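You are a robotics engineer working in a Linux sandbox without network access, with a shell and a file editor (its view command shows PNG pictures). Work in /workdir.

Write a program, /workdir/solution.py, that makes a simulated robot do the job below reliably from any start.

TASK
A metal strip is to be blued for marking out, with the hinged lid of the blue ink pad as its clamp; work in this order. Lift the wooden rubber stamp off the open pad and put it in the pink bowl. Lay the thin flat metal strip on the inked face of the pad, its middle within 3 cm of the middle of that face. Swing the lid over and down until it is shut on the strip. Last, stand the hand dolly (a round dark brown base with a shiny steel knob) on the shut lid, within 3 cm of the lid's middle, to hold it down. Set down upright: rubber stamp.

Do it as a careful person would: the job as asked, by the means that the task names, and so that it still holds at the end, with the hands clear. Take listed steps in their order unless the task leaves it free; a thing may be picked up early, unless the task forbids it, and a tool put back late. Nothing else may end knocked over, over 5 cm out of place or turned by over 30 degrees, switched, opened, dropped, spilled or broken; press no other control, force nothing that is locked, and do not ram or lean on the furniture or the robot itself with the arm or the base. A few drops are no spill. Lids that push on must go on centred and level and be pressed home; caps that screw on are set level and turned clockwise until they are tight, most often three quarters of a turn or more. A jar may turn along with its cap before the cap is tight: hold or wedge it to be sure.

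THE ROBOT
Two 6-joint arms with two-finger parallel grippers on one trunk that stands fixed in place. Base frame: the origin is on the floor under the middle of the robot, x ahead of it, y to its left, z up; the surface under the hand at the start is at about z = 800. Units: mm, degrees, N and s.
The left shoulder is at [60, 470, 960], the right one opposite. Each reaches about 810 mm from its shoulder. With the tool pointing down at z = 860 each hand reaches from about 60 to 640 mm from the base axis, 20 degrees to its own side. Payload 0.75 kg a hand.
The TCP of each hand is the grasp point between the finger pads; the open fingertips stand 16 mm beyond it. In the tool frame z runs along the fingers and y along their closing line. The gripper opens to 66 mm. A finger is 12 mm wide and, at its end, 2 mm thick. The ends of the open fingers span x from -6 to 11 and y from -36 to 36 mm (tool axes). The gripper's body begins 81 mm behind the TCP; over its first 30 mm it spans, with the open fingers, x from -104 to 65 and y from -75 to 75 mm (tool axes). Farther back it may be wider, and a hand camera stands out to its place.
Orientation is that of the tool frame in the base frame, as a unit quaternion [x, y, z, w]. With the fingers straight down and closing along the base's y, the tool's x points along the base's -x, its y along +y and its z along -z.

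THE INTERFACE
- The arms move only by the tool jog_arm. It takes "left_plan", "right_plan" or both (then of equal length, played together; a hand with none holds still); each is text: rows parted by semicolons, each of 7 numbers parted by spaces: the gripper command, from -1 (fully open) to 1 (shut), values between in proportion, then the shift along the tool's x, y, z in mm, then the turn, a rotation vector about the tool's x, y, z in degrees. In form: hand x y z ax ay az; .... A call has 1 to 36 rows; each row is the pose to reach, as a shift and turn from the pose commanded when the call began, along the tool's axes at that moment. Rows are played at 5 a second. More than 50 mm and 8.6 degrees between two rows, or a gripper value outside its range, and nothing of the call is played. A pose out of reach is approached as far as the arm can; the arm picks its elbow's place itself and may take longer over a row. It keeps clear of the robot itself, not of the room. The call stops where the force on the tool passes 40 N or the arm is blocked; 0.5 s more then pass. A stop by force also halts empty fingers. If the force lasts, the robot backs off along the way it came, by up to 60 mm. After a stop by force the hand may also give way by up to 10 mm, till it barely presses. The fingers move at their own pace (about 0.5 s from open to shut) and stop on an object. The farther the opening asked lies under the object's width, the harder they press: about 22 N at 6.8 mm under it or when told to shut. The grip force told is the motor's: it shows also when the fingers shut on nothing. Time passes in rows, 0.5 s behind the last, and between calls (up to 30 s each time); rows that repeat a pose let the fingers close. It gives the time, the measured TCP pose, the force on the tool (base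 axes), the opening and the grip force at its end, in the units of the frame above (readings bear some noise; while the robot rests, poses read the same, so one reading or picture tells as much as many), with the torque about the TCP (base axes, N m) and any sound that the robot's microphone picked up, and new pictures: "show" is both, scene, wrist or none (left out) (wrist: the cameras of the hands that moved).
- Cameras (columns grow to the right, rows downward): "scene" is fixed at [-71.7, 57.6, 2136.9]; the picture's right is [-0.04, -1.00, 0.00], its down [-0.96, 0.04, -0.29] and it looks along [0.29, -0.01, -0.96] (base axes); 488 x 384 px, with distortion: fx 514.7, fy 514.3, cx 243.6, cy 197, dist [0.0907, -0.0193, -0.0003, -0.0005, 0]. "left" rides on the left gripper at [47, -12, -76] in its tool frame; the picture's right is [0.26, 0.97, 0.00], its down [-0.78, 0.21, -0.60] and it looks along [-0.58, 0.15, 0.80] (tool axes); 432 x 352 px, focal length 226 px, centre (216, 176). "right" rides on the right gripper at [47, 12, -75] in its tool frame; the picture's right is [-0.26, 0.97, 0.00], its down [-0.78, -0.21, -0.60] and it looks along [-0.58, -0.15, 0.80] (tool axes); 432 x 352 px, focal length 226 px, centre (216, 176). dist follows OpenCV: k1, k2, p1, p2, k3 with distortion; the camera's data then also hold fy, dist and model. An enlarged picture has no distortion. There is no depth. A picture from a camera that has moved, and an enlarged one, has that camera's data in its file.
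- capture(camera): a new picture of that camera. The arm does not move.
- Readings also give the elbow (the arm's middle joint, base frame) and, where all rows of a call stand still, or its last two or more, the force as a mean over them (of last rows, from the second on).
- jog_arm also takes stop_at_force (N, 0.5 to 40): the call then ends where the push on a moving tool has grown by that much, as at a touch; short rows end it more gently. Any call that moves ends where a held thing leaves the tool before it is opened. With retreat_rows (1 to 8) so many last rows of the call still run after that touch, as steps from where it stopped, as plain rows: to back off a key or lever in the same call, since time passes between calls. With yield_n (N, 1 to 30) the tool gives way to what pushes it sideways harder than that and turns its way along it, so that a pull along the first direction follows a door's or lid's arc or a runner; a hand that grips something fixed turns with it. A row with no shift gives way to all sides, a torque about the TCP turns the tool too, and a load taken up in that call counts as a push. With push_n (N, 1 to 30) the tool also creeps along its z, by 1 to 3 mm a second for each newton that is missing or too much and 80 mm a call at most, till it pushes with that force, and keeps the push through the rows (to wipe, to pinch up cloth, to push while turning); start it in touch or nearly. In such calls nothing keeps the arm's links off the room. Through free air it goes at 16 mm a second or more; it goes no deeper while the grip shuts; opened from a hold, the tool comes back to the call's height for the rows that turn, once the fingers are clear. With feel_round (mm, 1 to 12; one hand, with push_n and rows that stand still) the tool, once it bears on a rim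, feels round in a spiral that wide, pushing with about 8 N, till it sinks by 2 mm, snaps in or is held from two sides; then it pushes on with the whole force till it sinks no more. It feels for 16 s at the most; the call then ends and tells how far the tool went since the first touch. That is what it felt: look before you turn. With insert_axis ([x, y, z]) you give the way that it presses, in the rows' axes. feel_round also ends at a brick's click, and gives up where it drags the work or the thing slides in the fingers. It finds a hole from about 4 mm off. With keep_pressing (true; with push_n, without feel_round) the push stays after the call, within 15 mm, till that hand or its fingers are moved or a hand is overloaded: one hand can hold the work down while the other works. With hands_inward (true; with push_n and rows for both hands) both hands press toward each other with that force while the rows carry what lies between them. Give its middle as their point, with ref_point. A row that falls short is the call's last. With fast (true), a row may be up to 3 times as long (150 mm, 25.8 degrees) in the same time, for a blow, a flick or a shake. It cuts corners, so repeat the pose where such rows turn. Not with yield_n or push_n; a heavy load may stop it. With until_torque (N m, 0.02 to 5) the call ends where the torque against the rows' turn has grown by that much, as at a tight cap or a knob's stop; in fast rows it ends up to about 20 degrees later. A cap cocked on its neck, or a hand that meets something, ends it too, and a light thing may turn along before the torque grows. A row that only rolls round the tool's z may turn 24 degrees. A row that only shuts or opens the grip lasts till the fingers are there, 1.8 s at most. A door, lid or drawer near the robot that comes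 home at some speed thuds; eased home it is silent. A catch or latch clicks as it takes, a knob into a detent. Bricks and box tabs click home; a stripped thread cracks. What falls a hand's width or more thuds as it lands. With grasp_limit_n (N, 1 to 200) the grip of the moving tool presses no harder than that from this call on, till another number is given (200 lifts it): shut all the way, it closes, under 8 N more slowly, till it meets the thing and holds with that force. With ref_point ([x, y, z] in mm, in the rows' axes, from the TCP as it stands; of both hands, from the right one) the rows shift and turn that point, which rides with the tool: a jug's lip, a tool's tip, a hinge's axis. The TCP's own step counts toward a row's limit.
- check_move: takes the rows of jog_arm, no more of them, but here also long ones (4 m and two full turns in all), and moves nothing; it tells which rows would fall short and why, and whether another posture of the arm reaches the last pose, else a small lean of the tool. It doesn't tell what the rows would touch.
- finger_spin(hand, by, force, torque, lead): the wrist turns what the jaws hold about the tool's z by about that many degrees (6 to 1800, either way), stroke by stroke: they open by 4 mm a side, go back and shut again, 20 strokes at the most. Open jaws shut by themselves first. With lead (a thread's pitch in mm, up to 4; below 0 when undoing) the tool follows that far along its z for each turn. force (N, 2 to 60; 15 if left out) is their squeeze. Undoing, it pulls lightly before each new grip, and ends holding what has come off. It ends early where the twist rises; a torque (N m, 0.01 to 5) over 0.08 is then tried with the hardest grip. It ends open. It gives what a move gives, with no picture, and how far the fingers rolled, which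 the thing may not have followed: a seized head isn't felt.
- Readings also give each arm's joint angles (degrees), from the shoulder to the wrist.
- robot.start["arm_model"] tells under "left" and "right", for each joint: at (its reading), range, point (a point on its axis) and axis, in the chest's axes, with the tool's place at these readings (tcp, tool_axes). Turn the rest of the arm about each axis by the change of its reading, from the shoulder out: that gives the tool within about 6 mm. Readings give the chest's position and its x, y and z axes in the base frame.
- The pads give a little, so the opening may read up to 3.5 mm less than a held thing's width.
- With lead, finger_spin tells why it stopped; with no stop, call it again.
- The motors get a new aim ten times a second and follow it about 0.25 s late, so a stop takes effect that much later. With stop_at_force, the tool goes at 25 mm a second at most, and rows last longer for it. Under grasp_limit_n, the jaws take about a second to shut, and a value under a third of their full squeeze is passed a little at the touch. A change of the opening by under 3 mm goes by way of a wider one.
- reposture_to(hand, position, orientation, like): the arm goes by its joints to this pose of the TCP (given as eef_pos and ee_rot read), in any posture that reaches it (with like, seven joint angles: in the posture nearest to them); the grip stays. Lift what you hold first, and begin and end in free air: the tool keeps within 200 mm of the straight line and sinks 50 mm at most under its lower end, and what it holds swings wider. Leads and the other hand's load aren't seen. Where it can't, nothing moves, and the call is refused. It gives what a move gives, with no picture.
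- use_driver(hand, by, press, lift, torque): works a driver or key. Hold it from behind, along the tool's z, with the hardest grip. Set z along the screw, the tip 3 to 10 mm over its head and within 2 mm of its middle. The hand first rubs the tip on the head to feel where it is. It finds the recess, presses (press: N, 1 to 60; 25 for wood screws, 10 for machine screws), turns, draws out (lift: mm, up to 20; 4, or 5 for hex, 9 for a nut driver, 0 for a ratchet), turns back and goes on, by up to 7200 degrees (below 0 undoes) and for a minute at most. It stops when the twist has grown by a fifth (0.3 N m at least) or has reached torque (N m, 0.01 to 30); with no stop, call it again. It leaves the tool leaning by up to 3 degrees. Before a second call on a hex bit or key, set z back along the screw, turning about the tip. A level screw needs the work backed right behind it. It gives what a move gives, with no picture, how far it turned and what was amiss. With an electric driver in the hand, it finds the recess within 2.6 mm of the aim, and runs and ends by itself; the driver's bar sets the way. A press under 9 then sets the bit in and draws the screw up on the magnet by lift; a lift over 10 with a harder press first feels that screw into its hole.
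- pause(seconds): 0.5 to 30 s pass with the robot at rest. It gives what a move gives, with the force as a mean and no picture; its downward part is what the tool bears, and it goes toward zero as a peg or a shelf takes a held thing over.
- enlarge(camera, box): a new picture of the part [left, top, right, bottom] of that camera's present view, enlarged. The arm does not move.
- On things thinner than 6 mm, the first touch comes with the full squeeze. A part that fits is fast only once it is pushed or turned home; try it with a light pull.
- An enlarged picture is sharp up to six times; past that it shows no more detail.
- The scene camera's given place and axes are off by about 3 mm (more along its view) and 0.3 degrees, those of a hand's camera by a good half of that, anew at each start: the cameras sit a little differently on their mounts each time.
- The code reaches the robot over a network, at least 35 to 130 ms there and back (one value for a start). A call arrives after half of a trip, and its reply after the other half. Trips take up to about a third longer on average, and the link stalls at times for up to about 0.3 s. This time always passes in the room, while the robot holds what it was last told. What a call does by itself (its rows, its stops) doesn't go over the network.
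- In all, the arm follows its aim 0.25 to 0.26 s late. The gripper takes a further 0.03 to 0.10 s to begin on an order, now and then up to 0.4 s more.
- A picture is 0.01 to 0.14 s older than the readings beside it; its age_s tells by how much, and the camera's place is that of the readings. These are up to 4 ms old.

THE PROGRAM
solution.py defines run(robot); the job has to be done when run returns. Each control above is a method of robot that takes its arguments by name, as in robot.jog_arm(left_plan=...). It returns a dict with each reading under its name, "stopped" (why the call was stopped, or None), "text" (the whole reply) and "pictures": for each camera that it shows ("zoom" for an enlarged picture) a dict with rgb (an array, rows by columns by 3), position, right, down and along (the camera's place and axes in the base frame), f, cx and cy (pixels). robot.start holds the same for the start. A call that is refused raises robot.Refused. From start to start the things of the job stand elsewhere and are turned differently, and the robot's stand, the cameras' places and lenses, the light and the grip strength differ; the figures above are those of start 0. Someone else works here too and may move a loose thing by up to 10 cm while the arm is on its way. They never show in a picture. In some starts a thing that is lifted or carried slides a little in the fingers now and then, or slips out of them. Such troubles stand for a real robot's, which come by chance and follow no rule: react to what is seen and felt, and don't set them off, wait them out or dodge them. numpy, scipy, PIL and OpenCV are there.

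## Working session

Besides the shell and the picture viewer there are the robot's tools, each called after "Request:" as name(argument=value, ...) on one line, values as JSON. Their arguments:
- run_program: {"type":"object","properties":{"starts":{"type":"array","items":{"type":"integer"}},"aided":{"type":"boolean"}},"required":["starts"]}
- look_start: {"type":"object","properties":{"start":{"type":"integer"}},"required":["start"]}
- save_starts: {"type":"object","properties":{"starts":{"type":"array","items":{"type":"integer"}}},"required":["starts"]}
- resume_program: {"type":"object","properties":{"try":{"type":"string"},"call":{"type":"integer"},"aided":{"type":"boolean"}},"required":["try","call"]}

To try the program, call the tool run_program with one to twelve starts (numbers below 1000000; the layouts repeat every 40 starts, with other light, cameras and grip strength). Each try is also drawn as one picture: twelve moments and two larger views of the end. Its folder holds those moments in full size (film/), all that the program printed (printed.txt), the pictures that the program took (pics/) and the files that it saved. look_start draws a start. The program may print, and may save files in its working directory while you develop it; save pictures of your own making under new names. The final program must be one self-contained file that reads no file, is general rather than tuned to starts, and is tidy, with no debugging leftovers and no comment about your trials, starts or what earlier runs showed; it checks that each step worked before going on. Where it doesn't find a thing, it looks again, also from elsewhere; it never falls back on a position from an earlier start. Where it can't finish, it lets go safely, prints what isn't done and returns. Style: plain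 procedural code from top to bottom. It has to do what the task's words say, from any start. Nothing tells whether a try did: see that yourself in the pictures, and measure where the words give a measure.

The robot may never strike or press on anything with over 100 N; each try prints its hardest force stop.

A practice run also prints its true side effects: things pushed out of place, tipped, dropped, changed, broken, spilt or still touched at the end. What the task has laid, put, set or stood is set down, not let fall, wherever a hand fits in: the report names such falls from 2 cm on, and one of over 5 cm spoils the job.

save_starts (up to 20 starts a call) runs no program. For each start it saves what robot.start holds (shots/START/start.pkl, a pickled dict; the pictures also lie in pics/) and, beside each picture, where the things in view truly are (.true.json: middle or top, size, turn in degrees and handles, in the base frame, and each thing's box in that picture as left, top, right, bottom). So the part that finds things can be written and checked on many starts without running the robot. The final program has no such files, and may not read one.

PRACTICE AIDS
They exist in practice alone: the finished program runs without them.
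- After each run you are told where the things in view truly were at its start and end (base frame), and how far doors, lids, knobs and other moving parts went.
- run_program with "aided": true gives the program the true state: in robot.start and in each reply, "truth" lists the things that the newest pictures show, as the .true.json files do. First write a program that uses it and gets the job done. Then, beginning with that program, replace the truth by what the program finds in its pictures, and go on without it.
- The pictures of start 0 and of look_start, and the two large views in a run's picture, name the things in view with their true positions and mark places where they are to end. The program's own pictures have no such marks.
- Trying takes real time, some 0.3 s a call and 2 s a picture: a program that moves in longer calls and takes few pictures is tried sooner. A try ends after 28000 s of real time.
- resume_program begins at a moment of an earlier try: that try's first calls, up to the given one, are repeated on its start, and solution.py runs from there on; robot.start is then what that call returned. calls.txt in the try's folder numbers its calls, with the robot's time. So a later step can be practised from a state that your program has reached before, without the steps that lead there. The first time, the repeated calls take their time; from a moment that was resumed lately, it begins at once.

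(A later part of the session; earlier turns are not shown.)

View /workdir/dev/a.png

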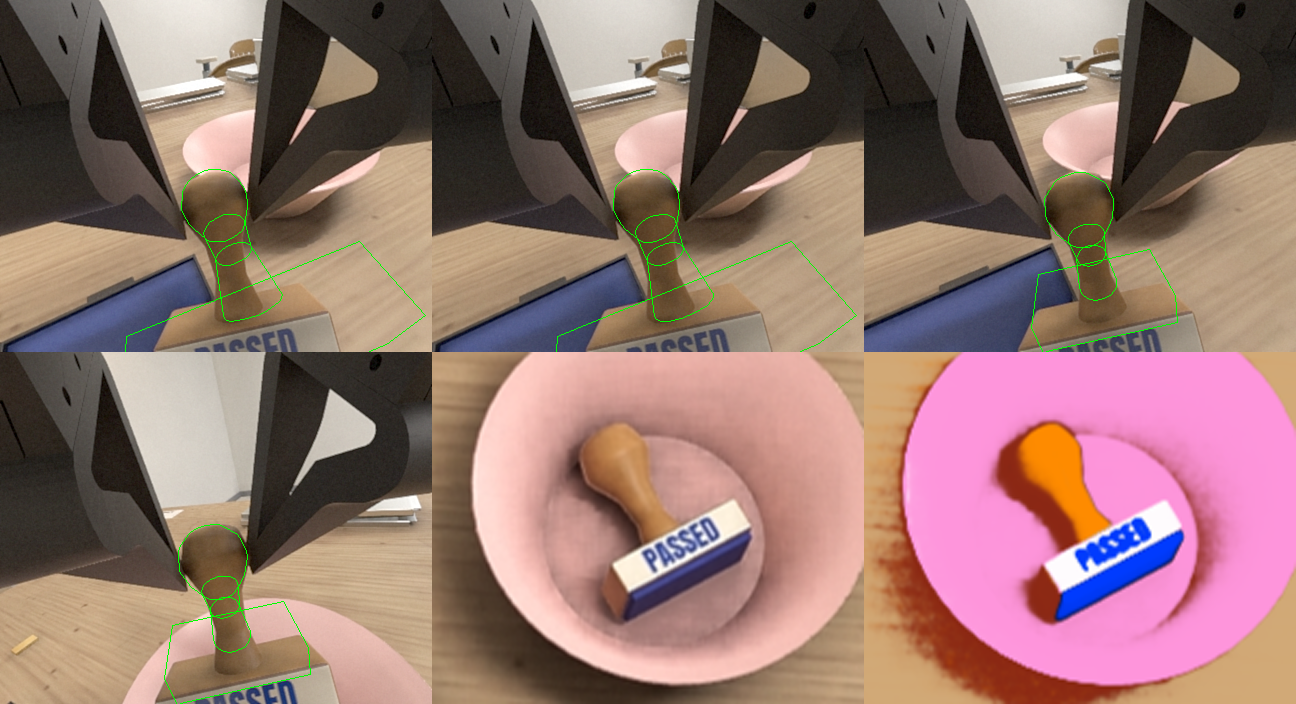

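```bash
cd /workdir; ls; wc -l src/*.py; cat src/0_note.py; cat dev/harness.py; cat dev/ed.py
```

```text
dev
pics
runs
shots
solution.py
src
start0
    2 src/0_note.py
  438 src/1_vision.py
  338 src/2_motion.py
  576 src/3_job.py
 1354 total
def note(*a):
    print(*[np.round(v, 1) if isinstance(v, (np.ndarray, np.floating)) else round(v, 2) if isinstance(v, float) else v for v in a])
import pickle,io,contextlib,traceback,numpy as np,sys,os,re,glob
np.set_printoptions(suppress=True,linewidth=200)
class Spy:
    def __init__(s,r,first=None):
        s.r=r; s.start=r.start; s.Refused=r.Refused
        if 'arm_model' not in s.start: s.start={**first,**r.start}
        s.log=[('start',{},s.start)]
    def __getattr__(s,n):
        f=getattr(s.r,n)
        def g(**k):
            o=f(**k); s.log.append((n,k,o))
            if o.get('stopped'): print('!! stopped',len(s.log)-1,o['stopped'])
            for l in o['text'].split('\n'):
                if n=='jog_arm' and not l.startswith(('clock','left_','right_','chest')) and 'joints allow' not in l and not l.startswith(('stops so far','stopped in')): print('!!',len(s.log)-1,l[:170])
            return o
        return g
def truth(robot):
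    if 'truth' not in robot.start: return ''
    T=robot.capture(camera='scene')['truth']; T=T['things'] if isinstance(T,dict) and 'things' in T else T
    if isinstance(T,dict): T=[t for v in T.values() for t in (v['things'] if isinstance(v,dict) else v)]
    T={t['name']:t for t in T}
    a,b=T.get('ink pad',{}),T.get('ink pad lid',{})
    return a.get('centre'),a.get('yaw'),a.get('tilt'),b.get('now')
def record(ns,index,rec):
    """note every hand view's pose and every sighting, for offline tests"""
    def light(v): return {k:v[k] for k in ('p','R','fingers','located','tint')}
    hv,si,ch=ns['hand_view'],ns['sight'],ns['check_hold']
    def hand_view(rig,hand):
        cor=lambda:ns['correction'](rig[hand],ns['read_angles'](rig,hand)); before=cor()
        v=hv(rig,hand); v['index']=index()
        rec.append(dict(what='view',i=v['index'],hand=hand,view=light(v),before=before,after=cor(),things=dict(rig['things']),held=rig[hand].get('held'),tool=ns['tool_pose'](rig,hand))); return v
    def sight(view,thing,*a):
        r=si(view,thing,*a); rec.append(dict(what='sight',i=view['index'],view=light(view),thing=thing,seen=r)); return r
    ns.update(hand_view=hand_view,sight=sight)
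def go(robot,extra=None):
    first=None
    if 'arm_model' not in robot.start:
        n=re.search(r'start(\d+)',os.getcwd()).group(1)
        first=pickle.load(open(sorted(glob.glob(f'/workdir/runs/*_start{n}/log.pkl'))[-1],'rb'))[0][2]
    spy=Spy(robot,first); ns={'SPY':spy,'TRUTH':lambda:truth(robot)}
    src=''.join(open(f).read() for f in sorted(glob.glob('/workdir/src/*.py')))
    open('all.py','w').write(src); rec=[]
    with open('debug.txt','w') as f, contextlib.redirect_stdout(f):
        try:
            exec(compile(src,'all.py','exec'),ns)
            record(ns,lambda:len(spy.log)-1,rec)
            if extra: exec(extra,ns)
            ns['run'](spy)
        except Exception: traceback.print_exc(file=f); traceback.print_exc(limit=-1)
    pickle.dump(spy.log,open('log.pkl','wb')); pickle.dump(rec,open('rec.pkl','wb'))
class Ed:
    def __init__(s,p): s.p='/workdir/src/'+p; s.s=open(s.p).read()
    def rep(s,a,b):
        assert s.s.count(a)>=1,a
        s.s=s.s.replace(a,b); s.save()
    def span(s,a,b,new):
        i=s.s.index(a); j=s.s.index(b,i) if b else len(s.s); s.s=s.s[:i]+new+s.s[j:]; s.save()
    def save(s): open(s.p,'w').write(s.s)
V,M,J=Ed('1_vision.py'),Ed('2_motion.py'),Ed('3_job.py')
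```

```bash
cd /workdir; cat src/1_vision.py
```

```text
"""Blue a metal strip in the ink pad: stamp into the bowl, strip onto the pad, lid shut, dolly on top.

The scene camera finds the things and maps the table's grain. The hand cameras are located on
that map, which tells where the soft arms truly are. Units are mm, degrees and N, in the base frame.
"""
import cv2
import numpy as np
from scipy.optimize import least_squares
from scipy.spatial import ConvexHull
from scipy.spatial.transform import Rotation

TABLE = 800.0
UP = np.array([0.0, 0.0, 1.0])
MAP_CORNER, MAP_SIZE = (120, -480), (760, 1000)


# ---------------------------------------------------------------- shapes

def turn(vector):
    """Rotation matrix of a rotation vector in degrees."""
    return Rotation.from_rotvec(np.asarray(vector, float), degrees=True).as_matrix()


def turn_of(matrix):
    return Rotation.from_matrix(matrix).as_rotvec(degrees=True)


def unit(vector):
    return vector / (np.linalg.norm(vector) + 1e-9)


def swing_to(start, end):
    """The shortest turn from one direction to another, as a rotation vector."""
    return unit(np.cross(start, end)) * np.degrees(np.arccos(np.clip(unit(start) @ unit(end), -1, 1)))


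def tilt_of(thing):
    return np.linalg.norm(swing_to(thing["R"][:, 2], UP))


def heading(vector):
    return np.degrees(np.arctan2(vector[1], vector[0]))


def flat_distance(a, b):
    return float(np.hypot(a[0] - b[0], a[1] - b[1]))


def box(xs, ys, zs):
    return np.array([[x, y, z] for x in xs for y in ys for z in zs], float)


def slab(xs, ys, zs):
    """A box with points all over its top and bottom, so that it keeps its shape when a part is cut off."""
    return box(np.linspace(*xs, 7), np.linspace(*ys, 9), zs)


def turned(*profile):
    """Points of a convex body of revolution, from (radius, height) pairs."""
    a = np.radians(np.arange(0, 360, 15))
    return np.vstack([np.c_[r * np.cos(a), r * np.sin(a), np.full(len(a), z)] for r, z in profile])


# Each thing is a list of convex parts (the colours that it may show, points), with its origin in the middle of its foot.
SHAPES = {
    "stamp": [("orange steel", box((-14.5, 14.5), (-30.5, 30.5), (4, 21))),
              ("orange", turned((9, 21), (6.5, 38))),
              ("orange", turned((6.5, 38), (8, 49))),
              ("orange", turned((8, 49), (12.5, 57), (14, 63), (12.5, 70), (7.5, 75), (0, 76.5)))],
    "dolly": [("brown", turned((30, 0), (30, 14), (26, 18))),
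              ("brown", turned((13, 18), (13, 38))),
              ("steel", turned((13, 38), (18, 46), (18, 53), (12, 61), (0, 63)))],
    "strip": [("steel", box((-8, 8), (-25, 25), (0, 3)))],
    "bowl": [("pink", turned((48, 0), (83, 56)))],
    "pad": [("blue", slab((-33.5, 33.5), (-52.5, 52.5), (11, 13))),
            ("dark", slab((-36, 36), (-55, 55), (0, 11)))],
}
GRIP_POINT = {"stamp": UP * 62, "dolly": UP * 49, "strip": UP * 0, "bowl": UP * 0, "pad": UP * 0}
HIDDEN_BY = {"stamp": ("black", "pink"), "dolly": ("black",), "strip": ("black", "blue", "brown"),
             "bowl": ("black", "orange", "blue"), "pad": ("orange", "steel", "black", "brown")}
TOPPLED = {"stamp": ([0, 90, 0], [100, 0, 0], [0, 30, 0]), "dolly": ([0, 100, 0], [0, 20, 0])}
HINGE = np.array([37.0, 0.0, 11.0])
LID_LENGTH, LID_THICK, TAB_LENGTH = 73.0, 8.0, 6.0
LID = [slab((-LID_LENGTH, -1), (-55, 55), (0, LID_THICK)),
       box((-LID_LENGTH - TAB_LENGTH, -LID_LENGTH), (-14, 14), (LID_THICK - 3, LID_THICK))]


def make_thing(kind, place, axes=np.eye(3), lid=0.0):
    return {"kind": kind, "p": np.array(place, float), "R": axes, "lid": lid}


def on_lid(pad, points, angle=None):
    """Base coordinates of points given from the hinge, in the axes of the shut lid."""
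    swing = turn([0, pad["lid"] if angle is None else angle, 0])
    return pad["p"] + (HINGE + np.asarray(points, float) @ swing.T) @ pad["R"].T


def parts_of(thing):
    parts = [(colour, thing["p"] + points @ thing["R"].T) for colour, points in SHAPES[thing["kind"]]]
    if thing["kind"] == "pad":
        parts += [("dark", on_lid(thing, points)) for points in LID]
    return parts


def points_of(thing):
    return np.vstack([points for _, points in parts_of(thing)] + [thing["p"]])


def resting(thing, height):
    """The thing, raised or lowered until its lowest point is at this height."""
    return dict(thing, p=thing["p"] + UP * (height - points_of(thing)[:, 2].min()))


# ---------------------------------------------------------------- pictures

# Mean and spread of (log brightness, log red/green, log blue/green), relative to the table's wood.
COLOURS = {
    "wood": ((-0.10, 0.00, 0.00), (0.45, 0.035, 0.04)),
    "blue": ((-1.05, -0.35, 0.80), (0.45, 0.12, 0.22)),
    "brown": ((-1.10, 0.15, 0.06), (0.35, 0.07, 0.08)),
    "orange": ((-0.20, 0.10, -0.16), (0.40, 0.05, 0.06)),
    "pink": ((0.25, 0.04, 0.22), (0.30, 0.07, 0.045)),
    "steel": ((0.20, -0.15, 0.20), (0.45, 0.04, 0.06)),
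    "black": ((-1.45, -0.14, 0.20), (0.35, 0.09, 0.12)),
}


def make_view(picture, tint=None):
    """A picture's camera, its colours relative to the wood, and each pixel's colour class."""
    logs = np.log(cv2.GaussianBlur(picture["rgb"].astype(np.float32), (0, 0), 0.7) + 6)
    tone = np.dstack([logs[..., 1], logs[..., 0] - logs[..., 1], logs[..., 2] - logs[..., 1]])
    woody = (tone[..., 0] > 4.1) & (tone[..., 1] > 0.08) & (tone[..., 1] < 0.45) & (tone[..., 2] < -0.13)
    if tint is not None:
        woody &= np.linalg.norm(tone[..., 1:] - tint, axis=-1) < 0.08
    if woody.sum() > 300:
        wood = np.median(tone[woody], axis=0)
    else:
        wood = np.r_[4.9, (0.2, -0.29) if tint is None else tint]
    tone = (tone - wood).astype(np.float32)
    odds = {name: (1 + (((tone - np.float32(mean)) / np.float32(spread)) ** 2).sum(-1) / 8) ** -5.5
            for name, (mean, spread) in COLOURS.items()}
    total = sum(odds.values()) + 1e-7
    odds["dark"] = odds["blue"] + odds["black"] + odds["brown"]
    axes = np.array([picture["right"], picture["down"], picture["along"]], float).T
    return {"p": np.array(picture["position"], float), "R": Rotation.from_matrix(axes).as_matrix(),
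            "f": np.array([picture["f"], picture.get("fy", picture["f"])]),
            "centre": np.array([picture["cx"], picture["cy"]]) - 0.5, "dist": picture.get("dist"),
            "rgb": picture["rgb"], "tone": tone, "tint": wood[1:], "fingers": [],
            "is": {name: value / total for name, value in odds.items()}}


def project(view, points):
    """Pixels of base points; those behind the camera land far outside the picture."""
    local = (points - view["p"]) @ view["R"]
    xy = np.where(local[..., 2:] > 5, local[..., :2] / np.maximum(local[..., 2:], 5), 20.0)
    if view["dist"] is not None:
        k1, k2, p1, p2, k3 = view["dist"]
        x, y = xy[..., 0], xy[..., 1]
        r2 = np.minimum(x * x + y * y, 1.0)
        tangential = np.stack([2 * p1 * x * y + p2 * (r2 + 2 * x * x), p1 * (r2 + 2 * y * y) + 2 * p2 * x * y], -1)
        xy = xy * (1 + r2 * (k1 + r2 * (k2 + r2 * k3)))[..., None] + tangential
    return xy * view["f"] + view["centre"]


def sample(image, pixels):
    return cv2.remap(image, pixels.astype(np.float32), None, cv2.INTER_LINEAR)


def in_picture(view, pixels, margin=0):
    size = np.array(view["rgb"].shape[1::-1])
    return ((pixels >= margin) & (pixels <= size - 1 - margin)).all(-1)


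def in_sight(view, points):
    """Which points lie in the picture and are not behind the fingers."""
    rays = (points - view["p"]) @ view["R"]
    seen = in_picture(view, project(view, points), 3)
    for planes in view["fingers"]:
        slope = rays @ planes[:, :3].T + 1e-9
        cut = -planes[:, 3] / slope
        seen &= np.where(slope < 0, cut, 0).max(1) > np.where(slope > 0, cut, 1).min(1).clip(None, 1)
    return seen


def level_grid(corner, size, step, height):
    x, y = np.meshgrid(corner[0] + np.arange(0, size[0], step), corner[1] + np.arange(0, size[1], step))
    return np.dstack([x, y, np.full(x.shape, float(height))])


# ---------------------------------------------------------------- finding things

def outline(view, thing):
    """Points along the thing's outline: base points, outward normals in the picture, and part numbers."""
    hulls = []
    for number, (colour, points) in enumerate(parts_of(thing)):
        depth = np.linalg.norm(points.mean(0) - view["p"])
        points = points[in_picture(view, project(view, points), -600)]
        if len(points) > 3:
            pixels = project(view, points)
            order = cv2.convexHull(pixels.astype(np.float32), returnPoints=False).ravel()
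            sides = np.roll(pixels[order], -1, 0) - pixels[order]
            lengths = np.linalg.norm(sides, axis=1) + 1e-9
            hulls.append({"number": number, "colour": colour.split()[0], "depth": depth, "corners": points[order],
                          "pixels": pixels[order], "lengths": lengths,
                          "normals": np.c_[sides[:, 1], -sides[:, 0]] / lengths[:, None]})
    spacing = np.clip(sum(hull["lengths"].sum() for hull in hulls) / 200, 1.5, 6)
    result = [(np.zeros((0, 3)), np.zeros((0, 2)), np.zeros(0, int))]
    for hull in hulls:
        ends = np.cumsum(hull["lengths"])
        along = np.arange(spacing / 2, ends[-1], spacing)
        side = np.searchsorted(ends, along)
        share = ((ends[side] - along) / hull["lengths"][side])[:, None]
        points = hull["corners"][side] * share + np.roll(hull["corners"], -1, 0)[side] * (1 - share)
        seen = np.ones(len(points), bool)
        beyond = project(view, points) + hull["normals"][side]
        for other in hulls:
            if other is not hull and (other["colour"] == hull["colour"] or other["depth"] < hull["depth"]):
                seen &= ((beyond[:, None] - other["pixels"]) * other["normals"]).sum(-1).max(1) > 0
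        result.append((points[seen], hull["normals"][side][seen], np.full(seen.sum(), hull["number"])))
    return [np.concatenate(column) for column in zip(*result)]


def edges_near(view, thing, reach):
    """For each outline point in the picture, the best edge within reach (pixels) of it."""
    points, normals, part = outline(view, thing)
    pixels = project(view, points)
    keep = in_sight(view, points)
    if keep.sum() < 8:
        return None
    points, normals, part, pixels = points[keep], normals[keep], part[keep], pixels[keep]
    steps = np.arange(-reach - 3, reach + 3.25, 0.5)
    lines = pixels[:, None] + steps[:, None] * normals[:, None]
    tone = sample(view["tone"], lines) / np.float32([0.35, 0.1, 0.1])
    change = np.linalg.norm(tone[:, 8:-4] - tone[:, 4:-8], axis=-1)
    border = np.zeros_like(change)
    for i, (colours, _) in enumerate(parts_of(thing)):
        for colour in colours.split() if i in part else ():
            own = sample(view["is"][colour], lines[part == i])
            inner, outer = (own[:, :-12] + own[:, 2:-10]) / 2, (own[:, 12:] + own[:, 10:-2]) / 2
            border[part == i] = np.maximum(border[part == i], inner * (1 - outer))
    strength = change / (change + 0.7) * np.sqrt(border)
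    offsets = steps[6:-6]
    best = np.argmax(strength * (change + 0.1) ** 0.5 * np.exp(-0.5 * (offsets / (reach + 1)) ** 2), axis=1)
    hidden = sum(sample(view["is"][colour], lines[:, :1])[:, 0] for colour in HIDDEN_BY[thing["kind"]])
    return {"points": points, "normals": normals, "part": part, "offset": offsets[best],
            "strength": strength[np.arange(len(best)), best], "hidden": hidden, "framed": keep.sum() / min(len(keep), 200),
            "around": lines[:, -1:]}


def silhouette(view, thing):
    mask = np.zeros(view["rgb"].shape[:2], np.uint8)
    for _, points in parts_of(thing):
        cv2.fillConvexPoly(mask, cv2.convexHull(project(view, points).round().astype(np.int32)), 1)
    return mask > 0


def match_of(view, thing):
    """How well the picture bears out the thing's pose, from 0 to 1."""
    edges = edges_near(view, thing, 1)
    if edges is None:
        return 0.0
    on_edge = np.minimum(edges["strength"] / 0.5, 1)
    counts = 1 - edges["hidden"] * (1 - on_edge)
    shown = min(1.0, counts.mean() * edges["framed"])
    match = on_edge.sum() / (counts.sum() + 1e-6) * (0.75 + 0.25 * shown) * min(1.0, shown / (0.25 if view["fingers"] else 0.5))
    if thing["kind"] == "strip":
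        beside = sum(sample(view["is"][colour], edges["around"]) for colour in ("wood", "blue", "pink", "brown"))
        match *= min(1.0, beside.mean() / 0.7)
    if thing["kind"] == "pad" and not view["fingers"]:
        blue = view["is"]["blue"] > 0.6
        covered = cv2.dilate(silhouette(view, thing).astype(np.uint8), np.ones((3, 3))) > 0
        near = silhouette(view, make_thing("pad", thing["p"], thing["R"] * [3, 2, 1]))
        match *= min(1.0, (blue & covered).sum() / (covered.sum() + 1) / 0.3)
        match *= ((blue & covered).sum() / ((blue & (near | covered)).sum() + 1)) ** 2
    return float(match)


def fit(view, thing, slack, reaches=(8, 5, 3, 2, 2)):
    """Move the thing's outline onto the picture's edges, and rate the match.

    slack tells how far x, y, z, the turns about them and the lid's angle may be off.
    """
    slack = np.maximum(np.array(slack, float), 1e-3)
    thing, moved = dict(thing), np.zeros(7)
    for reach in reaches:
        edges = edges_near(view, thing, reach)
        if edges is None:
            break
        points, offsets = edges["points"], edges["offset"]
        pivot = thing["R"] @ GRIP_POINT[thing["kind"]]
        swing = np.cross(thing["R"][:, 1], np.radians(points - on_lid(thing, [0, 0, 0])))
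        motions = np.array([*np.broadcast_to(np.eye(3)[:, None], (3, *points.shape)),
                            *[np.cross(axis, np.radians(points - thing["p"] - pivot)) for axis in np.eye(3)],
                            swing * (edges["part"] > 1)[:, None]])
        slopes = ((project(view, points + motions) - project(view, points)) * edges["normals"]).sum(-1).T
        step = np.zeros(7)
        for _ in range(4):
            weight = edges["strength"] ** 2 / (1 + ((offsets - slopes @ step) / (0.35 * reach)) ** 2) / reach
            step = np.linalg.solve(slopes.T @ (slopes * weight[:, None]) + np.diag(slack ** -2.0),
                                   slopes.T @ (weight * offsets) - moved / slack ** 2)
        moved += step
        thing["p"] = thing["p"] + step[:3] + pivot - turn(step[3:6]) @ pivot
        thing["R"] = turn(step[3:6]) @ thing["R"]
        thing["lid"] = float(np.clip(thing["lid"] + step[6], 0, 170))
    return dict(thing, match=match_of(view, thing))


def spots(view, colour, height, radius, count):
    """The places on the table where a patch of this colour and size stands out most."""
    grid = level_grid(MAP_CORNER, MAP_SIZE, 3, height)
    shown = sample(view["is"][colour], project(view, grid))
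    response = cv2.GaussianBlur(shown, (0, 0), radius / 6) - cv2.GaussianBlur(shown, (0, 0), radius / 2)
    peaks = np.argwhere((response >= cv2.dilate(response, np.ones((9, 9)))) & (response > 0.04))
    peaks = sorted(map(tuple, peaks), key=lambda peak: -response[peak])
    return [grid[peak][:2] for peak in peaks[:count]]


def guesses(view, kind, foot):
    """Poses in which a thing of this kind, standing at height foot, might be in the view."""
    if kind == "bowl":
        return [make_thing(kind, [*xy, foot]) for xy in spots(view, "pink", foot + 50, 90, 3)]
    if kind == "dolly":
        return [make_thing(kind, [*xy, foot]) for xy in
                spots(view, "brown", foot + 15, 40, 4) + spots(view, "steel", foot + 52, 18, 8)]
    if kind == "strip":
        return [make_thing(kind, [*xy, foot], turn(UP * yaw))
                for xy in spots(view, "steel", foot + 3, 16, 14) for yaw in range(0, 180, 30)]
    if kind == "stamp":
        return [make_thing(kind, [*xy, foot], turn(UP * yaw))
                for xy in spots(view, "orange", foot + 30, 28, 3) for yaw in range(0, 180, 30)]
    return [make_thing(kind, np.r_[xy, foot] - turn(UP * yaw)[:, 0] * back, turn(UP * yaw), lid)
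            for xy in spots(view, "blue", foot + 25, 80, 1) for yaw in range(0, 360, 20)
            for lid, back in ((0, 0), (60, 0), (120, 15), (120, 30), (165, 37))]


def toppled_guesses(view, kind, foot):
    """Poses in which a thing of this kind might lie on its side."""
    colour, height = ("orange", 45) if kind == "stamp" else ("brown", 10)
    poses = [turn(UP * yaw) @ turn(fall) for yaw in range(0, 360, 30) for fall in TOPPLED.get(kind, ())]
    return [resting(make_thing(kind, np.r_[xy, foot] - R[:, 2] * height, R), foot)
            for xy in spots(view, colour, foot + 20, 28, 3) for R in poses]


def slack_of(thing, shift):
    """How a thing is free to differ from a guess: little, if it rests upright on a level surface."""
    if tilt_of(thing) > 10:
        return [shift, shift, 5, 6, 6, 25, 0]
    return [shift, shift, 0, 0, 0, 0 if thing["kind"] in ("bowl", "dolly") else 25, 30 if thing["kind"] == "pad" else 0]


def best_fit(view, guesses):
    found = sorted((fit(view, guess, slack_of(guess, 30), (10, 6, 3)) for guess in guesses),
                   key=lambda thing: -thing["match"])
    return max((fit(view, thing, slack_of(thing, 10), (3, 2, 2)) for thing in found[:4]),
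               key=lambda thing: thing["match"], default={"match": 0.0})


def search(view, kind, before=None):
    """The best match for a thing of this kind anywhere in the view.

    A shut pad looks alike from both ends, so it is taken to face roughly as it did before.
    """
    upright = best_fit(view, [guess for guess in guesses(view, kind, TABLE)
                              if kind != "pad" or not before or guess["R"][:, 0] @ before["R"][:, 0] > 0.5])
    if upright["match"] > 0.85 or kind not in TOPPLED:
        return upright
    toppled = best_fit(view, toppled_guesses(view, kind, TABLE))
    return toppled if toppled["match"] > upright["match"] + 0.1 else upright


# ---------------------------------------------------------------- locating a hand camera

MAP_GRID = level_grid(MAP_CORNER, MAP_SIZE, 1, TABLE)


def grain_seen(view):
    """The table's grain as the view shows it, on the map's grid, and where that is valid."""
    bare = (view["is"]["wood"] > 0.3).astype(np.uint8)
    bare = cv2.erode(cv2.morphologyEx(bare, cv2.MORPH_CLOSE, np.ones((7, 7))), np.ones((7, 7)))
    pixels = project(view, MAP_GRID)
    rays = MAP_GRID - view["p"]
    sharp = (rays ** 2).sum(-1) / np.abs(rays[..., 2]) < 3.3 * view["f"][0]
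    valid = (sample(bare.astype(np.float32), pixels) > 0.99) & sharp
    level = np.log(sample(view["rgb"].astype(np.float32).sum(-1), pixels) + 10)
    weight = valid.astype(np.float32)
    fine, coarse = (cv2.GaussianBlur(level * weight, (0, 0), width) / (cv2.GaussianBlur(weight, (0, 0), width) + 1e-3)
                    for width in (1, 4))
    return np.clip(fine - coarse, -0.12, 0.12) * weight, valid


def match_patches(grain_map, view, reach):
    """Table points as the view places them, where the map has them, and how sure each axis is."""
    grain, valid = grain_seen(view)
    half, seen, mapped, sure = 18, [], [], []
    usable = (cv2.blur(np.float32(valid), (37, 37)) > 0.65) & (cv2.blur(np.float32(grain_map != 0), (37, 37)) > 0.5)
    edge = half + reach
    for y, x in np.argwhere(usable[edge:-edge:12, edge:-edge:12]) * 12 + edge:
        score = cv2.matchTemplate(grain_map[y - edge:y + edge + 1, x - edge:x + edge + 1],
                                  grain[y - half:y + half + 1, x - half:x + half + 1], cv2.TM_CCORR_NORMED)
        _, top, _, (i, j) = cv2.minMaxLoc(score)
        if top > 0.4 and 0 < min(i, j) and max(i, j) < 2 * reach:
            before = np.array([score[j, i - 1], score[j - 1, i]])
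            after = np.array([score[j, i + 1], score[j + 1, i]])
            bend = 2 * top - before - after + 1e-6
            seen.append(MAP_GRID[y, x])
            mapped.append(MAP_GRID[y, x, :2] + [i - reach, j - reach] + (after - before) / (2 * bend))
            sure.append(np.minimum(np.sqrt(bend / 0.1), 1))
    return np.array(seen), np.array(mapped), np.array(sure)


def softened(misses, scale):
    """Misses reshaped so that those far over the scale count little in a sum of squares."""
    return np.sign(misses) * scale * np.sqrt(np.log1p((misses / scale) ** 2))


def locate_camera(grain_map, view):
    """The view with its camera moved to where its grain fits the map, or None."""
    moved = np.zeros(6)
    located = view
    for reach, scales in ((28, (10, 4, 2)), (8, (1.5, 0.5)), (4, (1.0, 0.5))):
        seen, mapped, sure = match_patches(grain_map, located, reach)
        if len(seen) < 15:
            return None
        rays = (seen - located["p"]) @ located["R"]

        def misses(change):
            place, way = view["p"] + change[:3], rays @ (turn(change[3:]) @ view["R"]).T
            return ((place + way * (TABLE - place[2]) / way[:, 2:])[:, :2] - mapped) * sure

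        for scale in scales:
            prior = 1 / np.array([6, 6, 6, 2, 2, 2])
            moved = least_squares(lambda change: np.r_[softened(misses(change).ravel(), scale), change * prior],
                                  moved).x
        located = dict(view, p=view["p"] + moved[:3], R=turn(moved[3:]) @ view["R"])
        agree = np.linalg.norm(misses(moved), axis=1) < 0.7
    trusted = agree.sum() >= 25 and agree.mean() > 0.6
    plausible = np.linalg.norm(moved[:3]) < 30 and np.linalg.norm(moved[3:]) < 9
    return dict(located, support=int(agree.sum())) if trusted and plausible else None
```

```bash
cd /workdir; cat src/2_motion.py
```

```text
# ---------------------------------------------------------------- moving the arms

HANDS = ("left", "right")
JOINTS = [0, 1, 3, 4, 5, 6]
OPEN, TIP, FLANK = 66.0, 16.0, 0.25
TIP_CORNER = np.array([6.5, 0.0, TIP])
# Spreads of an arm's hidden errors: its joints' offsets, then shift and turn of the map and of its camera's mount.
ERROR_SPREAD = np.r_[0.6, 0.4, 0.4, 2.2, 1.5, 2.4, np.repeat([4.5, 0.2, 1.5, 0.15], 3)]
ERROR_DRIFT = np.repeat([0.0, 0.0, 0.3, 0.04, 0.0, 0.0], 3)
LOCATING_NOISE = np.repeat([0.4, 0.07], 3)


def make_rig(robot):
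    """Everything that is known about the robot and the table."""
    rig = {"robot": robot, "now": robot.start, "things": {}, "tint": {}, "done": {}, "failed": [], "fell": set(),
           "map": np.zeros(MAP_GRID.shape[:2], np.float32)}
    for hand in HANDS:
        model = robot.start["arm_model"][hand]
        points = np.array(model["point"])[JOINTS] + robot.start["chest position"]
        axes = np.array(model["axis"])[JOINTS]
        tcp = np.array(model["tcp"]) + robot.start["chest position"]
        rig[hand] = {"at": np.array(model["at"])[JOINTS], "range": np.array(model["range"])[JOINTS],
                     "points": points, "axes": axes / np.linalg.norm(axes, axis=1)[:, None], "tcp": tcp,
                     "tool": Rotation.from_matrix(np.array(model["tool_axes"]).T).as_matrix(),
                     "links": np.linalg.norm(np.diff([points[1], points[2], points[4], tcp], axis=0), axis=1),
                     "shoulder": points[1], "way": np.zeros(6), "opening": OPEN, "held": None,
                     "errors": np.zeros(18), "doubt": np.diag(ERROR_SPREAD ** 2)}
    return rig


def forward(arm, angles):
    """The tool's place, axes and Jacobian (per degree) at these joint angles."""
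    R, t, axes, points = np.eye(3), np.zeros(3), [], []
    for axis, point, change in zip(arm["axes"], arm["points"], np.radians(angles - arm["at"])):
        axes.append(R @ axis)
        points.append(R @ point + t)
        joint = cv2.Rodrigues(axis * change)[0]
        t, R = t + R @ (point - joint @ point), R @ joint
    p = R @ arm["tcp"] + t
    return p, R @ arm["tool"], np.c_[np.radians(np.cross(axes, p - np.array(points))), axes].T


def inverse(arm, p, R, angles):
    """The joint angles near the given ones that put the tool at this pose."""
    scale = np.array([1, 1, 1, 3, 3, 3])
    for _ in range(25):
        place, axes, jacobian = forward(arm, angles)
        miss, jacobian = np.r_[p - place, turn_of(R @ axes.T)] * scale, jacobian * scale[:, None]
        step = np.linalg.solve(jacobian.T @ jacobian + 0.02 * np.eye(6), jacobian.T @ miss)
        angles = angles + step / max(1.0, np.abs(step).max() / 15)
        if np.abs(step).max() < 0.01:
            break
    return angles


def posture(arm, p, R):
    """The upper arm's slope, the bends of elbow and wrist and the rolls of forearm and hand at this pose."""
    upper, fore, hand = arm["links"]
    reach = p - R[:, 2] * hand - arm["shoulder"]
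    length = np.linalg.norm(reach)
    elbow = np.arccos(np.clip((length ** 2 - upper ** 2 - fore ** 2) / (2 * upper * fore), -1, 1))
    droop = np.arcsin(reach[2] / length) - np.arctan2(upper * np.sin(elbow), fore + upper * np.cos(elbow))
    x, y, z = R.T @ turn(UP * heading(reach)) @ turn([0, -np.degrees(droop), 0])
    return np.degrees([droop + elbow, elbow, np.arccos(np.clip(z[0], -1, 1)),
                       np.arctan2(z[1], -z[2]), np.arctan2(y[0], -x[0])])


def friction_lag(arm, angles, way):
    """How far each joint rests from its command after it has moved this way (+1, -1 or 0)."""
    p, R, _ = forward(arm, angles)
    lever = flat_distance(p - R[:, 2] * arm["links"][2], arm["shoulder"])
    rising = np.array([-0.12, -0.65, -0.4, -0.25, -0.3, -0.2])
    falling = np.array([0.12, max(0.6, 0.0045 * lever - 0.4), 0.6, 0.25, 0.35, 0.2])
    return (rising + falling) / 2 + way * (rising - falling) / 2


def read_pose(rig, hand):
    return np.array(rig["now"][hand + "_eef_pos"]), Rotation.from_quat(rig["now"][hand + "_ee_rot"]).as_matrix()


def read_angles(rig, hand):
    return np.array(rig["now"][hand + "_joint angles"])[JOINTS]


def error_terms(arm, angles):
    """How each hidden error shifts and turns the tool at these joint angles."""
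    _, R, jacobian = forward(arm, angles)
    return np.c_[jacobian, np.eye(6), np.kron(np.eye(2), R)]


def correction(arm, angles):
    """The shift and the turn from the tool's pose as read to its true one."""
    error = error_terms(arm, angles) @ arm["errors"]
    return error[:3], turn(error[3:])


def learn_errors(arm, angles, shift, twist):
    """Update the hidden errors by a measured correction, as a Kalman filter does."""
    terms, doubt = error_terms(arm, angles), arm["doubt"] + np.diag(ERROR_DRIFT ** 2)
    gain = doubt @ terms.T @ np.linalg.inv(terms @ doubt @ terms.T + np.diag(LOCATING_NOISE ** 2))
    arm["errors"] = arm["errors"] + gain @ (np.r_[shift, turn_of(twist)] - terms @ arm["errors"])
    arm["doubt"] = doubt - gain @ terms @ doubt


def tool_pose(rig, hand):
    """Where the tool truly is."""
    (p, R), (shift, twist) = read_pose(rig, hand), correction(rig[hand], read_angles(rig, hand))
    return p + shift, twist @ R


def between(a, b, step, degrees=5.0):
    """Evenly spaced poses after a, up to b."""
    swing = turn_of(b[1] @ a[1].T)
    count = int(np.ceil(max(np.linalg.norm(b[0] - a[0]) / step, np.linalg.norm(swing) / degrees, 1e-6)))
    return [(a[0] + (b[0] - a[0]) * k / count, turn(swing * k / count) @ a[1]) for k in range(1, count + 1)]


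def route(arm, a, b, step):
    """Poses after a, up to b, turning the way round that keeps the hand's roll within its range."""
    swing = turn_of(b[1] @ a[1].T)
    if np.linalg.norm(swing) < 120:
        return between(a, b, step)
    roll = (posture(arm, *a)[4] + posture(arm, *b)[4]) / 2
    middle = min((((a[0] + b[0]) / 2, turn(UP * yaw) @ turn(swing / 2) @ a[1]) for yaw in (0, 180)),
                 key=lambda pose: abs(posture(arm, *pose)[4] - roll))
    return between(a, middle, step) + between(middle, b, step)


def jog(rig, hand, rows, **options):
    """Play rows of (opening, shift, turn). True if nothing stopped them."""
    plan = ";".join(" ".join(f"{value:.3f}" for value in (1 - 2 * opening / OPEN, *shift, *swing))
                    for opening, shift, swing in rows)
    rig["now"] = rig["robot"].jog_arm(**{hand + "_plan": plan}, **options)
    rig[hand]["opening"] = rows[-1][0]
    return rig["now"]["stopped"] is None


def move(rig, hand, poses, step=25.0):
    """Take the tool through these poses, step mm a row, leading each joint by its friction lag."""
    arm = rig[hand]
    path = [tool_pose(rig, hand)]
    for pose in poses:
        path += route(arm, path[-1], pose, step)
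    del path[0]
    while path:
        angles = inverse(arm, *read_pose(rig, hand), read_angles(rig, hand))
        aims = [forward(arm, angles - friction_lag(arm, angles, arm["way"]))[:2]]
        rested = angles
        while path and len(aims) < 31:
            (p, R), (shift, twist) = path.pop(0), correction(arm, angles)
            angles = inverse(arm, p - shift, twist.T @ R, angles)
            going = np.abs(angles - rested) > 0.12
            arm["way"] = np.where(going, np.sign(angles - rested), arm["way"])
            rested = np.where(going, angles, rested)
            aims += between(aims[-1], forward(arm, angles - friction_lag(arm, angles, arm["way"]))[:2], 48, 8)
        p0, R0 = aims[0]
        if not jog(rig, hand, [(arm["opening"], R0.T @ (p - p0), turn_of(R0.T @ R)) for p, R in aims[1:37]]):
            return False
    return True


def settle(rig, hand, pose, within=2.0, step=25.0, via=()):
    """Move to a pose and correct until the tool rests there. True if it got there unhindered."""
    for poses in ([*via, pose], [pose], [pose], [pose], [pose]):
        if not move(rig, hand, poses, step):
            return False
        p, R = tool_pose(rig, hand)
        miss = np.linalg.norm(p - pose[0])
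        if miss < within and np.linalg.norm(turn_of(R @ pose[1].T)) < within:
            break
    return miss < 3 * within + 4


def set_fingers(rig, hand, opening, rows=1):
    """Open or shut the fingers over so many rows; returns the opening that they reach."""
    openings = np.linspace(min(rig["now"][hand + "_width"], OPEN), opening, rows + 1)[1:]
    if not jog(rig, hand, [(value, np.zeros(3), np.zeros(3)) for value in (*openings, opening)]):
        jog(rig, hand, [(opening, np.zeros(3), np.zeros(3))] * 2)
    return rig["now"][hand + "_width"]


def touch_down(rig, hand, limit):
    """Lower the tool in small steps until it stalls on something, then ease the pressure. True if it stalled."""
    top, shortfall = tool_pose(rig, hand)[0][2], 0.0
    while top - tool_pose(rig, hand)[0][2] < limit:
        p, R = tool_pose(rig, hand)
        if not move(rig, hand, [(p - UP * 2.5, R)]):
            return True
        shortfall = max(0.0, shortfall + 2.5 - (p[2] - tool_pose(rig, hand)[0][2]))
        if shortfall > 4.5:
            jog(rig, hand, [(rig[hand]["opening"], R.T @ UP * (shortfall - 1.5), np.zeros(3))])
            return True
    return False


def tool_axes(azimuth, lean, roll=0.0):
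    """Fingers down, leaning forward toward the azimuth, then rolled about their own axis."""
    return turn(UP * azimuth) @ turn([0, 180 - lean, 0]) @ turn(UP * roll)


def stand_off(pose, distance):
    """A pose back along the fingers and above the given one."""
    return pose[0] + unit(UP - pose[1][:, 2]) * distance, pose[1]


def backed(pose, distance):
    return pose[0] - pose[1][:, 2] * distance, pose[1]


def raised(pose, height):
    return pose[0] + UP * height, pose[1]


def azimuth_to(rig, hand, place):
    return heading(place - rig[hand]["shoulder"])


def facing(R):
    """The azimuth toward which a tool with these axes leans, or would lean."""
    return heading(np.cross(R[:, 1], UP))


def park(rig, hand):
    """Raise the hand and take it to its own side, out of the scene camera's sight lines; a load stays upright."""
    arm, (p, R) = rig[hand], tool_pose(rig, hand)
    axes = turn(-UP * facing(R)) @ R if arm["held"] else tool_axes(0, 0)
    home = arm["shoulder"] + [190, 0, 80] + (UP + axes[:, 2]) * arm["links"][2]
    if np.linalg.norm(p - home) > 40:
        inward = unit((arm["shoulder"] - p) * [1, 1, 0])
        rise = max(0.0, TABLE + (190 if arm["held"] else 160) - p[2])
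        move(rig, hand, [(p + (UP + inward * 0.3) * rise, R), (home, axes)], 35)


# ---------------------------------------------------------------- keeping clear of things

def finger_points(opening, step=6):
    """Points on the fingers, which widen from their tips like pyramids, in tool axes."""
    points = []
    for back in np.r_[0:36:step, 36:90:2 * step]:
        half = min(4 + FLANK * back, 21)
        ys = max(opening, 0.2) / 2 + np.linspace(0.08 * back, min(2 + 0.43 * back, 27), 3)
        points.append(box(np.linspace(2.5 - half, 2.5 + half, 5), np.r_[ys, -ys], [TIP - back]))
    return np.vstack(points)


def gripper_points(opening):
    """Points on the fingers, their rail and the two cameras, in tool axes."""
    return np.vstack([finger_points(opening),
                      box((-24, 0, 24), np.linspace(-76, 76, 11), (-73, -98)),
                      box((38, 50, 62), (-26, -9, 9, 26), (-72, -85, -98)),
                      box((-120, -100, -80, -60), (-26, 0, 26), (-88, -130))])


def planes_of(points):
    return np.unique(ConvexHull(points).equations.round(4), axis=0)


def body_of(points):
    """A convex body, as its middle, its radius and the planes of its faces."""
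    return points.mean(0), np.linalg.norm(points - points.mean(0), axis=1).max(), planes_of(points)


def obstacles(rig, without=()):
    """The known things as convex bodies."""
    bodies = []
    for kind, thing in rig["things"].items():
        parts = [points for _, points in parts_of(thing)]
        if kind == "bowl":
            wall = np.array([[44, 0, 0], [49, 0, 0], [80, 0, 56], [86, 0, 56]], float)
            parts = [thing["p"] + np.vstack([wall @ turn(UP * a).T, wall @ turn(UP * (a + 30)).T])
                     for a in range(0, 360, 30)]
        names = ["pad", "pad", "lid", "lid"] if kind == "pad" else [kind] * len(parts)
        bodies += [part for part, name in zip(parts, names) if name not in without]
    return [body_of(points) for points in bodies]


def clearance(bodies, points, pose):
    """The gap between points that ride with the tool and the nearest body, 30 mm at most.

    The table counts only for the gripper's own body: the fingers and their load may touch it.
    """
    placed = pose[0] + points @ pose[1].T
    gap = placed[points[:, 2] < -70, 2].min(initial=TABLE + 30) - TABLE
    for middle, radius, planes in bodies:
        near = placed[np.linalg.norm(placed - middle, axis=1) < radius + gap]
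        if len(near):
            gap = min(gap, (near @ planes[:, :3].T + planes[:, 3]).max(1).min())
    return gap


def strain(arm, poses):
    """Zero for poses that the arm takes with ease, more near its limits, infinite beyond them."""
    slope, elbow, wrist, forearm_roll, hand_roll = np.array([posture(arm, *pose) for pose in poses]).T
    if (slope.min() < 11 or elbow.min() < 17 or elbow.max() > 150 or wrist.min() < 10 or wrist.max() > 120
            or np.abs(forearm_roll).max() > 110 or np.abs(hand_roll).max() > 160):
        return np.inf
    return (1.5 * max(0.0, 36 - elbow.min()) + max(0.0, 22 - wrist.min())
            + max(0.0, np.abs(hand_roll).max() - 70) / 10)


def crowding(gap):
    return np.inf if gap < 2 else 4 * max(0.0, 14 - gap)


def cheapest(plans):
    return min((plan for plan in plans if plan and np.isfinite(plan["cost"])), key=lambda plan: plan["cost"],
               default=None)


def clear_path(bodies, points, path):
    """The path, raised so that the points pass as low as is safe over the bodies."""
    heights = []
    for p, R in path:
        rise = 0.0
        while clearance(bodies, points, (p + UP * rise, R)) < 14 and rise < 150:
            rise += 4
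        heights.append(p[2] + rise)
    return [(np.r_[p[:2], max(heights[max(0, i - 1):i + 2])], R) for i, (p, R) in enumerate(path)]


def detour(arm, bodies, start, end, height):
    """Poses at this height from start to end, bent so that a load goes round tall things where the arm can."""
    straight = [start] + route(arm, start, end, 15)
    share = np.linspace(0, 1, len(straight))[:, None]
    line = np.array([np.r_[p[:2], height] for p, _ in straight])
    sideways = unit(np.cross(UP, end[0] - start[0]))
    plans = []
    for bend in range(-120, 121, 30):
        for skew in (0.6, 1.0, 1.7):
            places = line + sideways * bend * np.sin(np.pi * share ** skew)
            steps = np.linalg.norm(np.gradient(places, axis=0), axis=1)
            risk = sum(np.maximum(radius + 30 - np.hypot(*(places - middle)[:, :2].T), 0) * (middle[2] - TABLE)
                       for middle, radius, _ in bodies) / 700
            path = [(place, R) for place, (_, R) in zip(places, straight)]
            plans.append({"cost": steps @ (1 + risk) + min(strain(arm, path[1::2]), 1000), "path": path})
    return [start, *cheapest(plans)["path"][1:-1], end]
```

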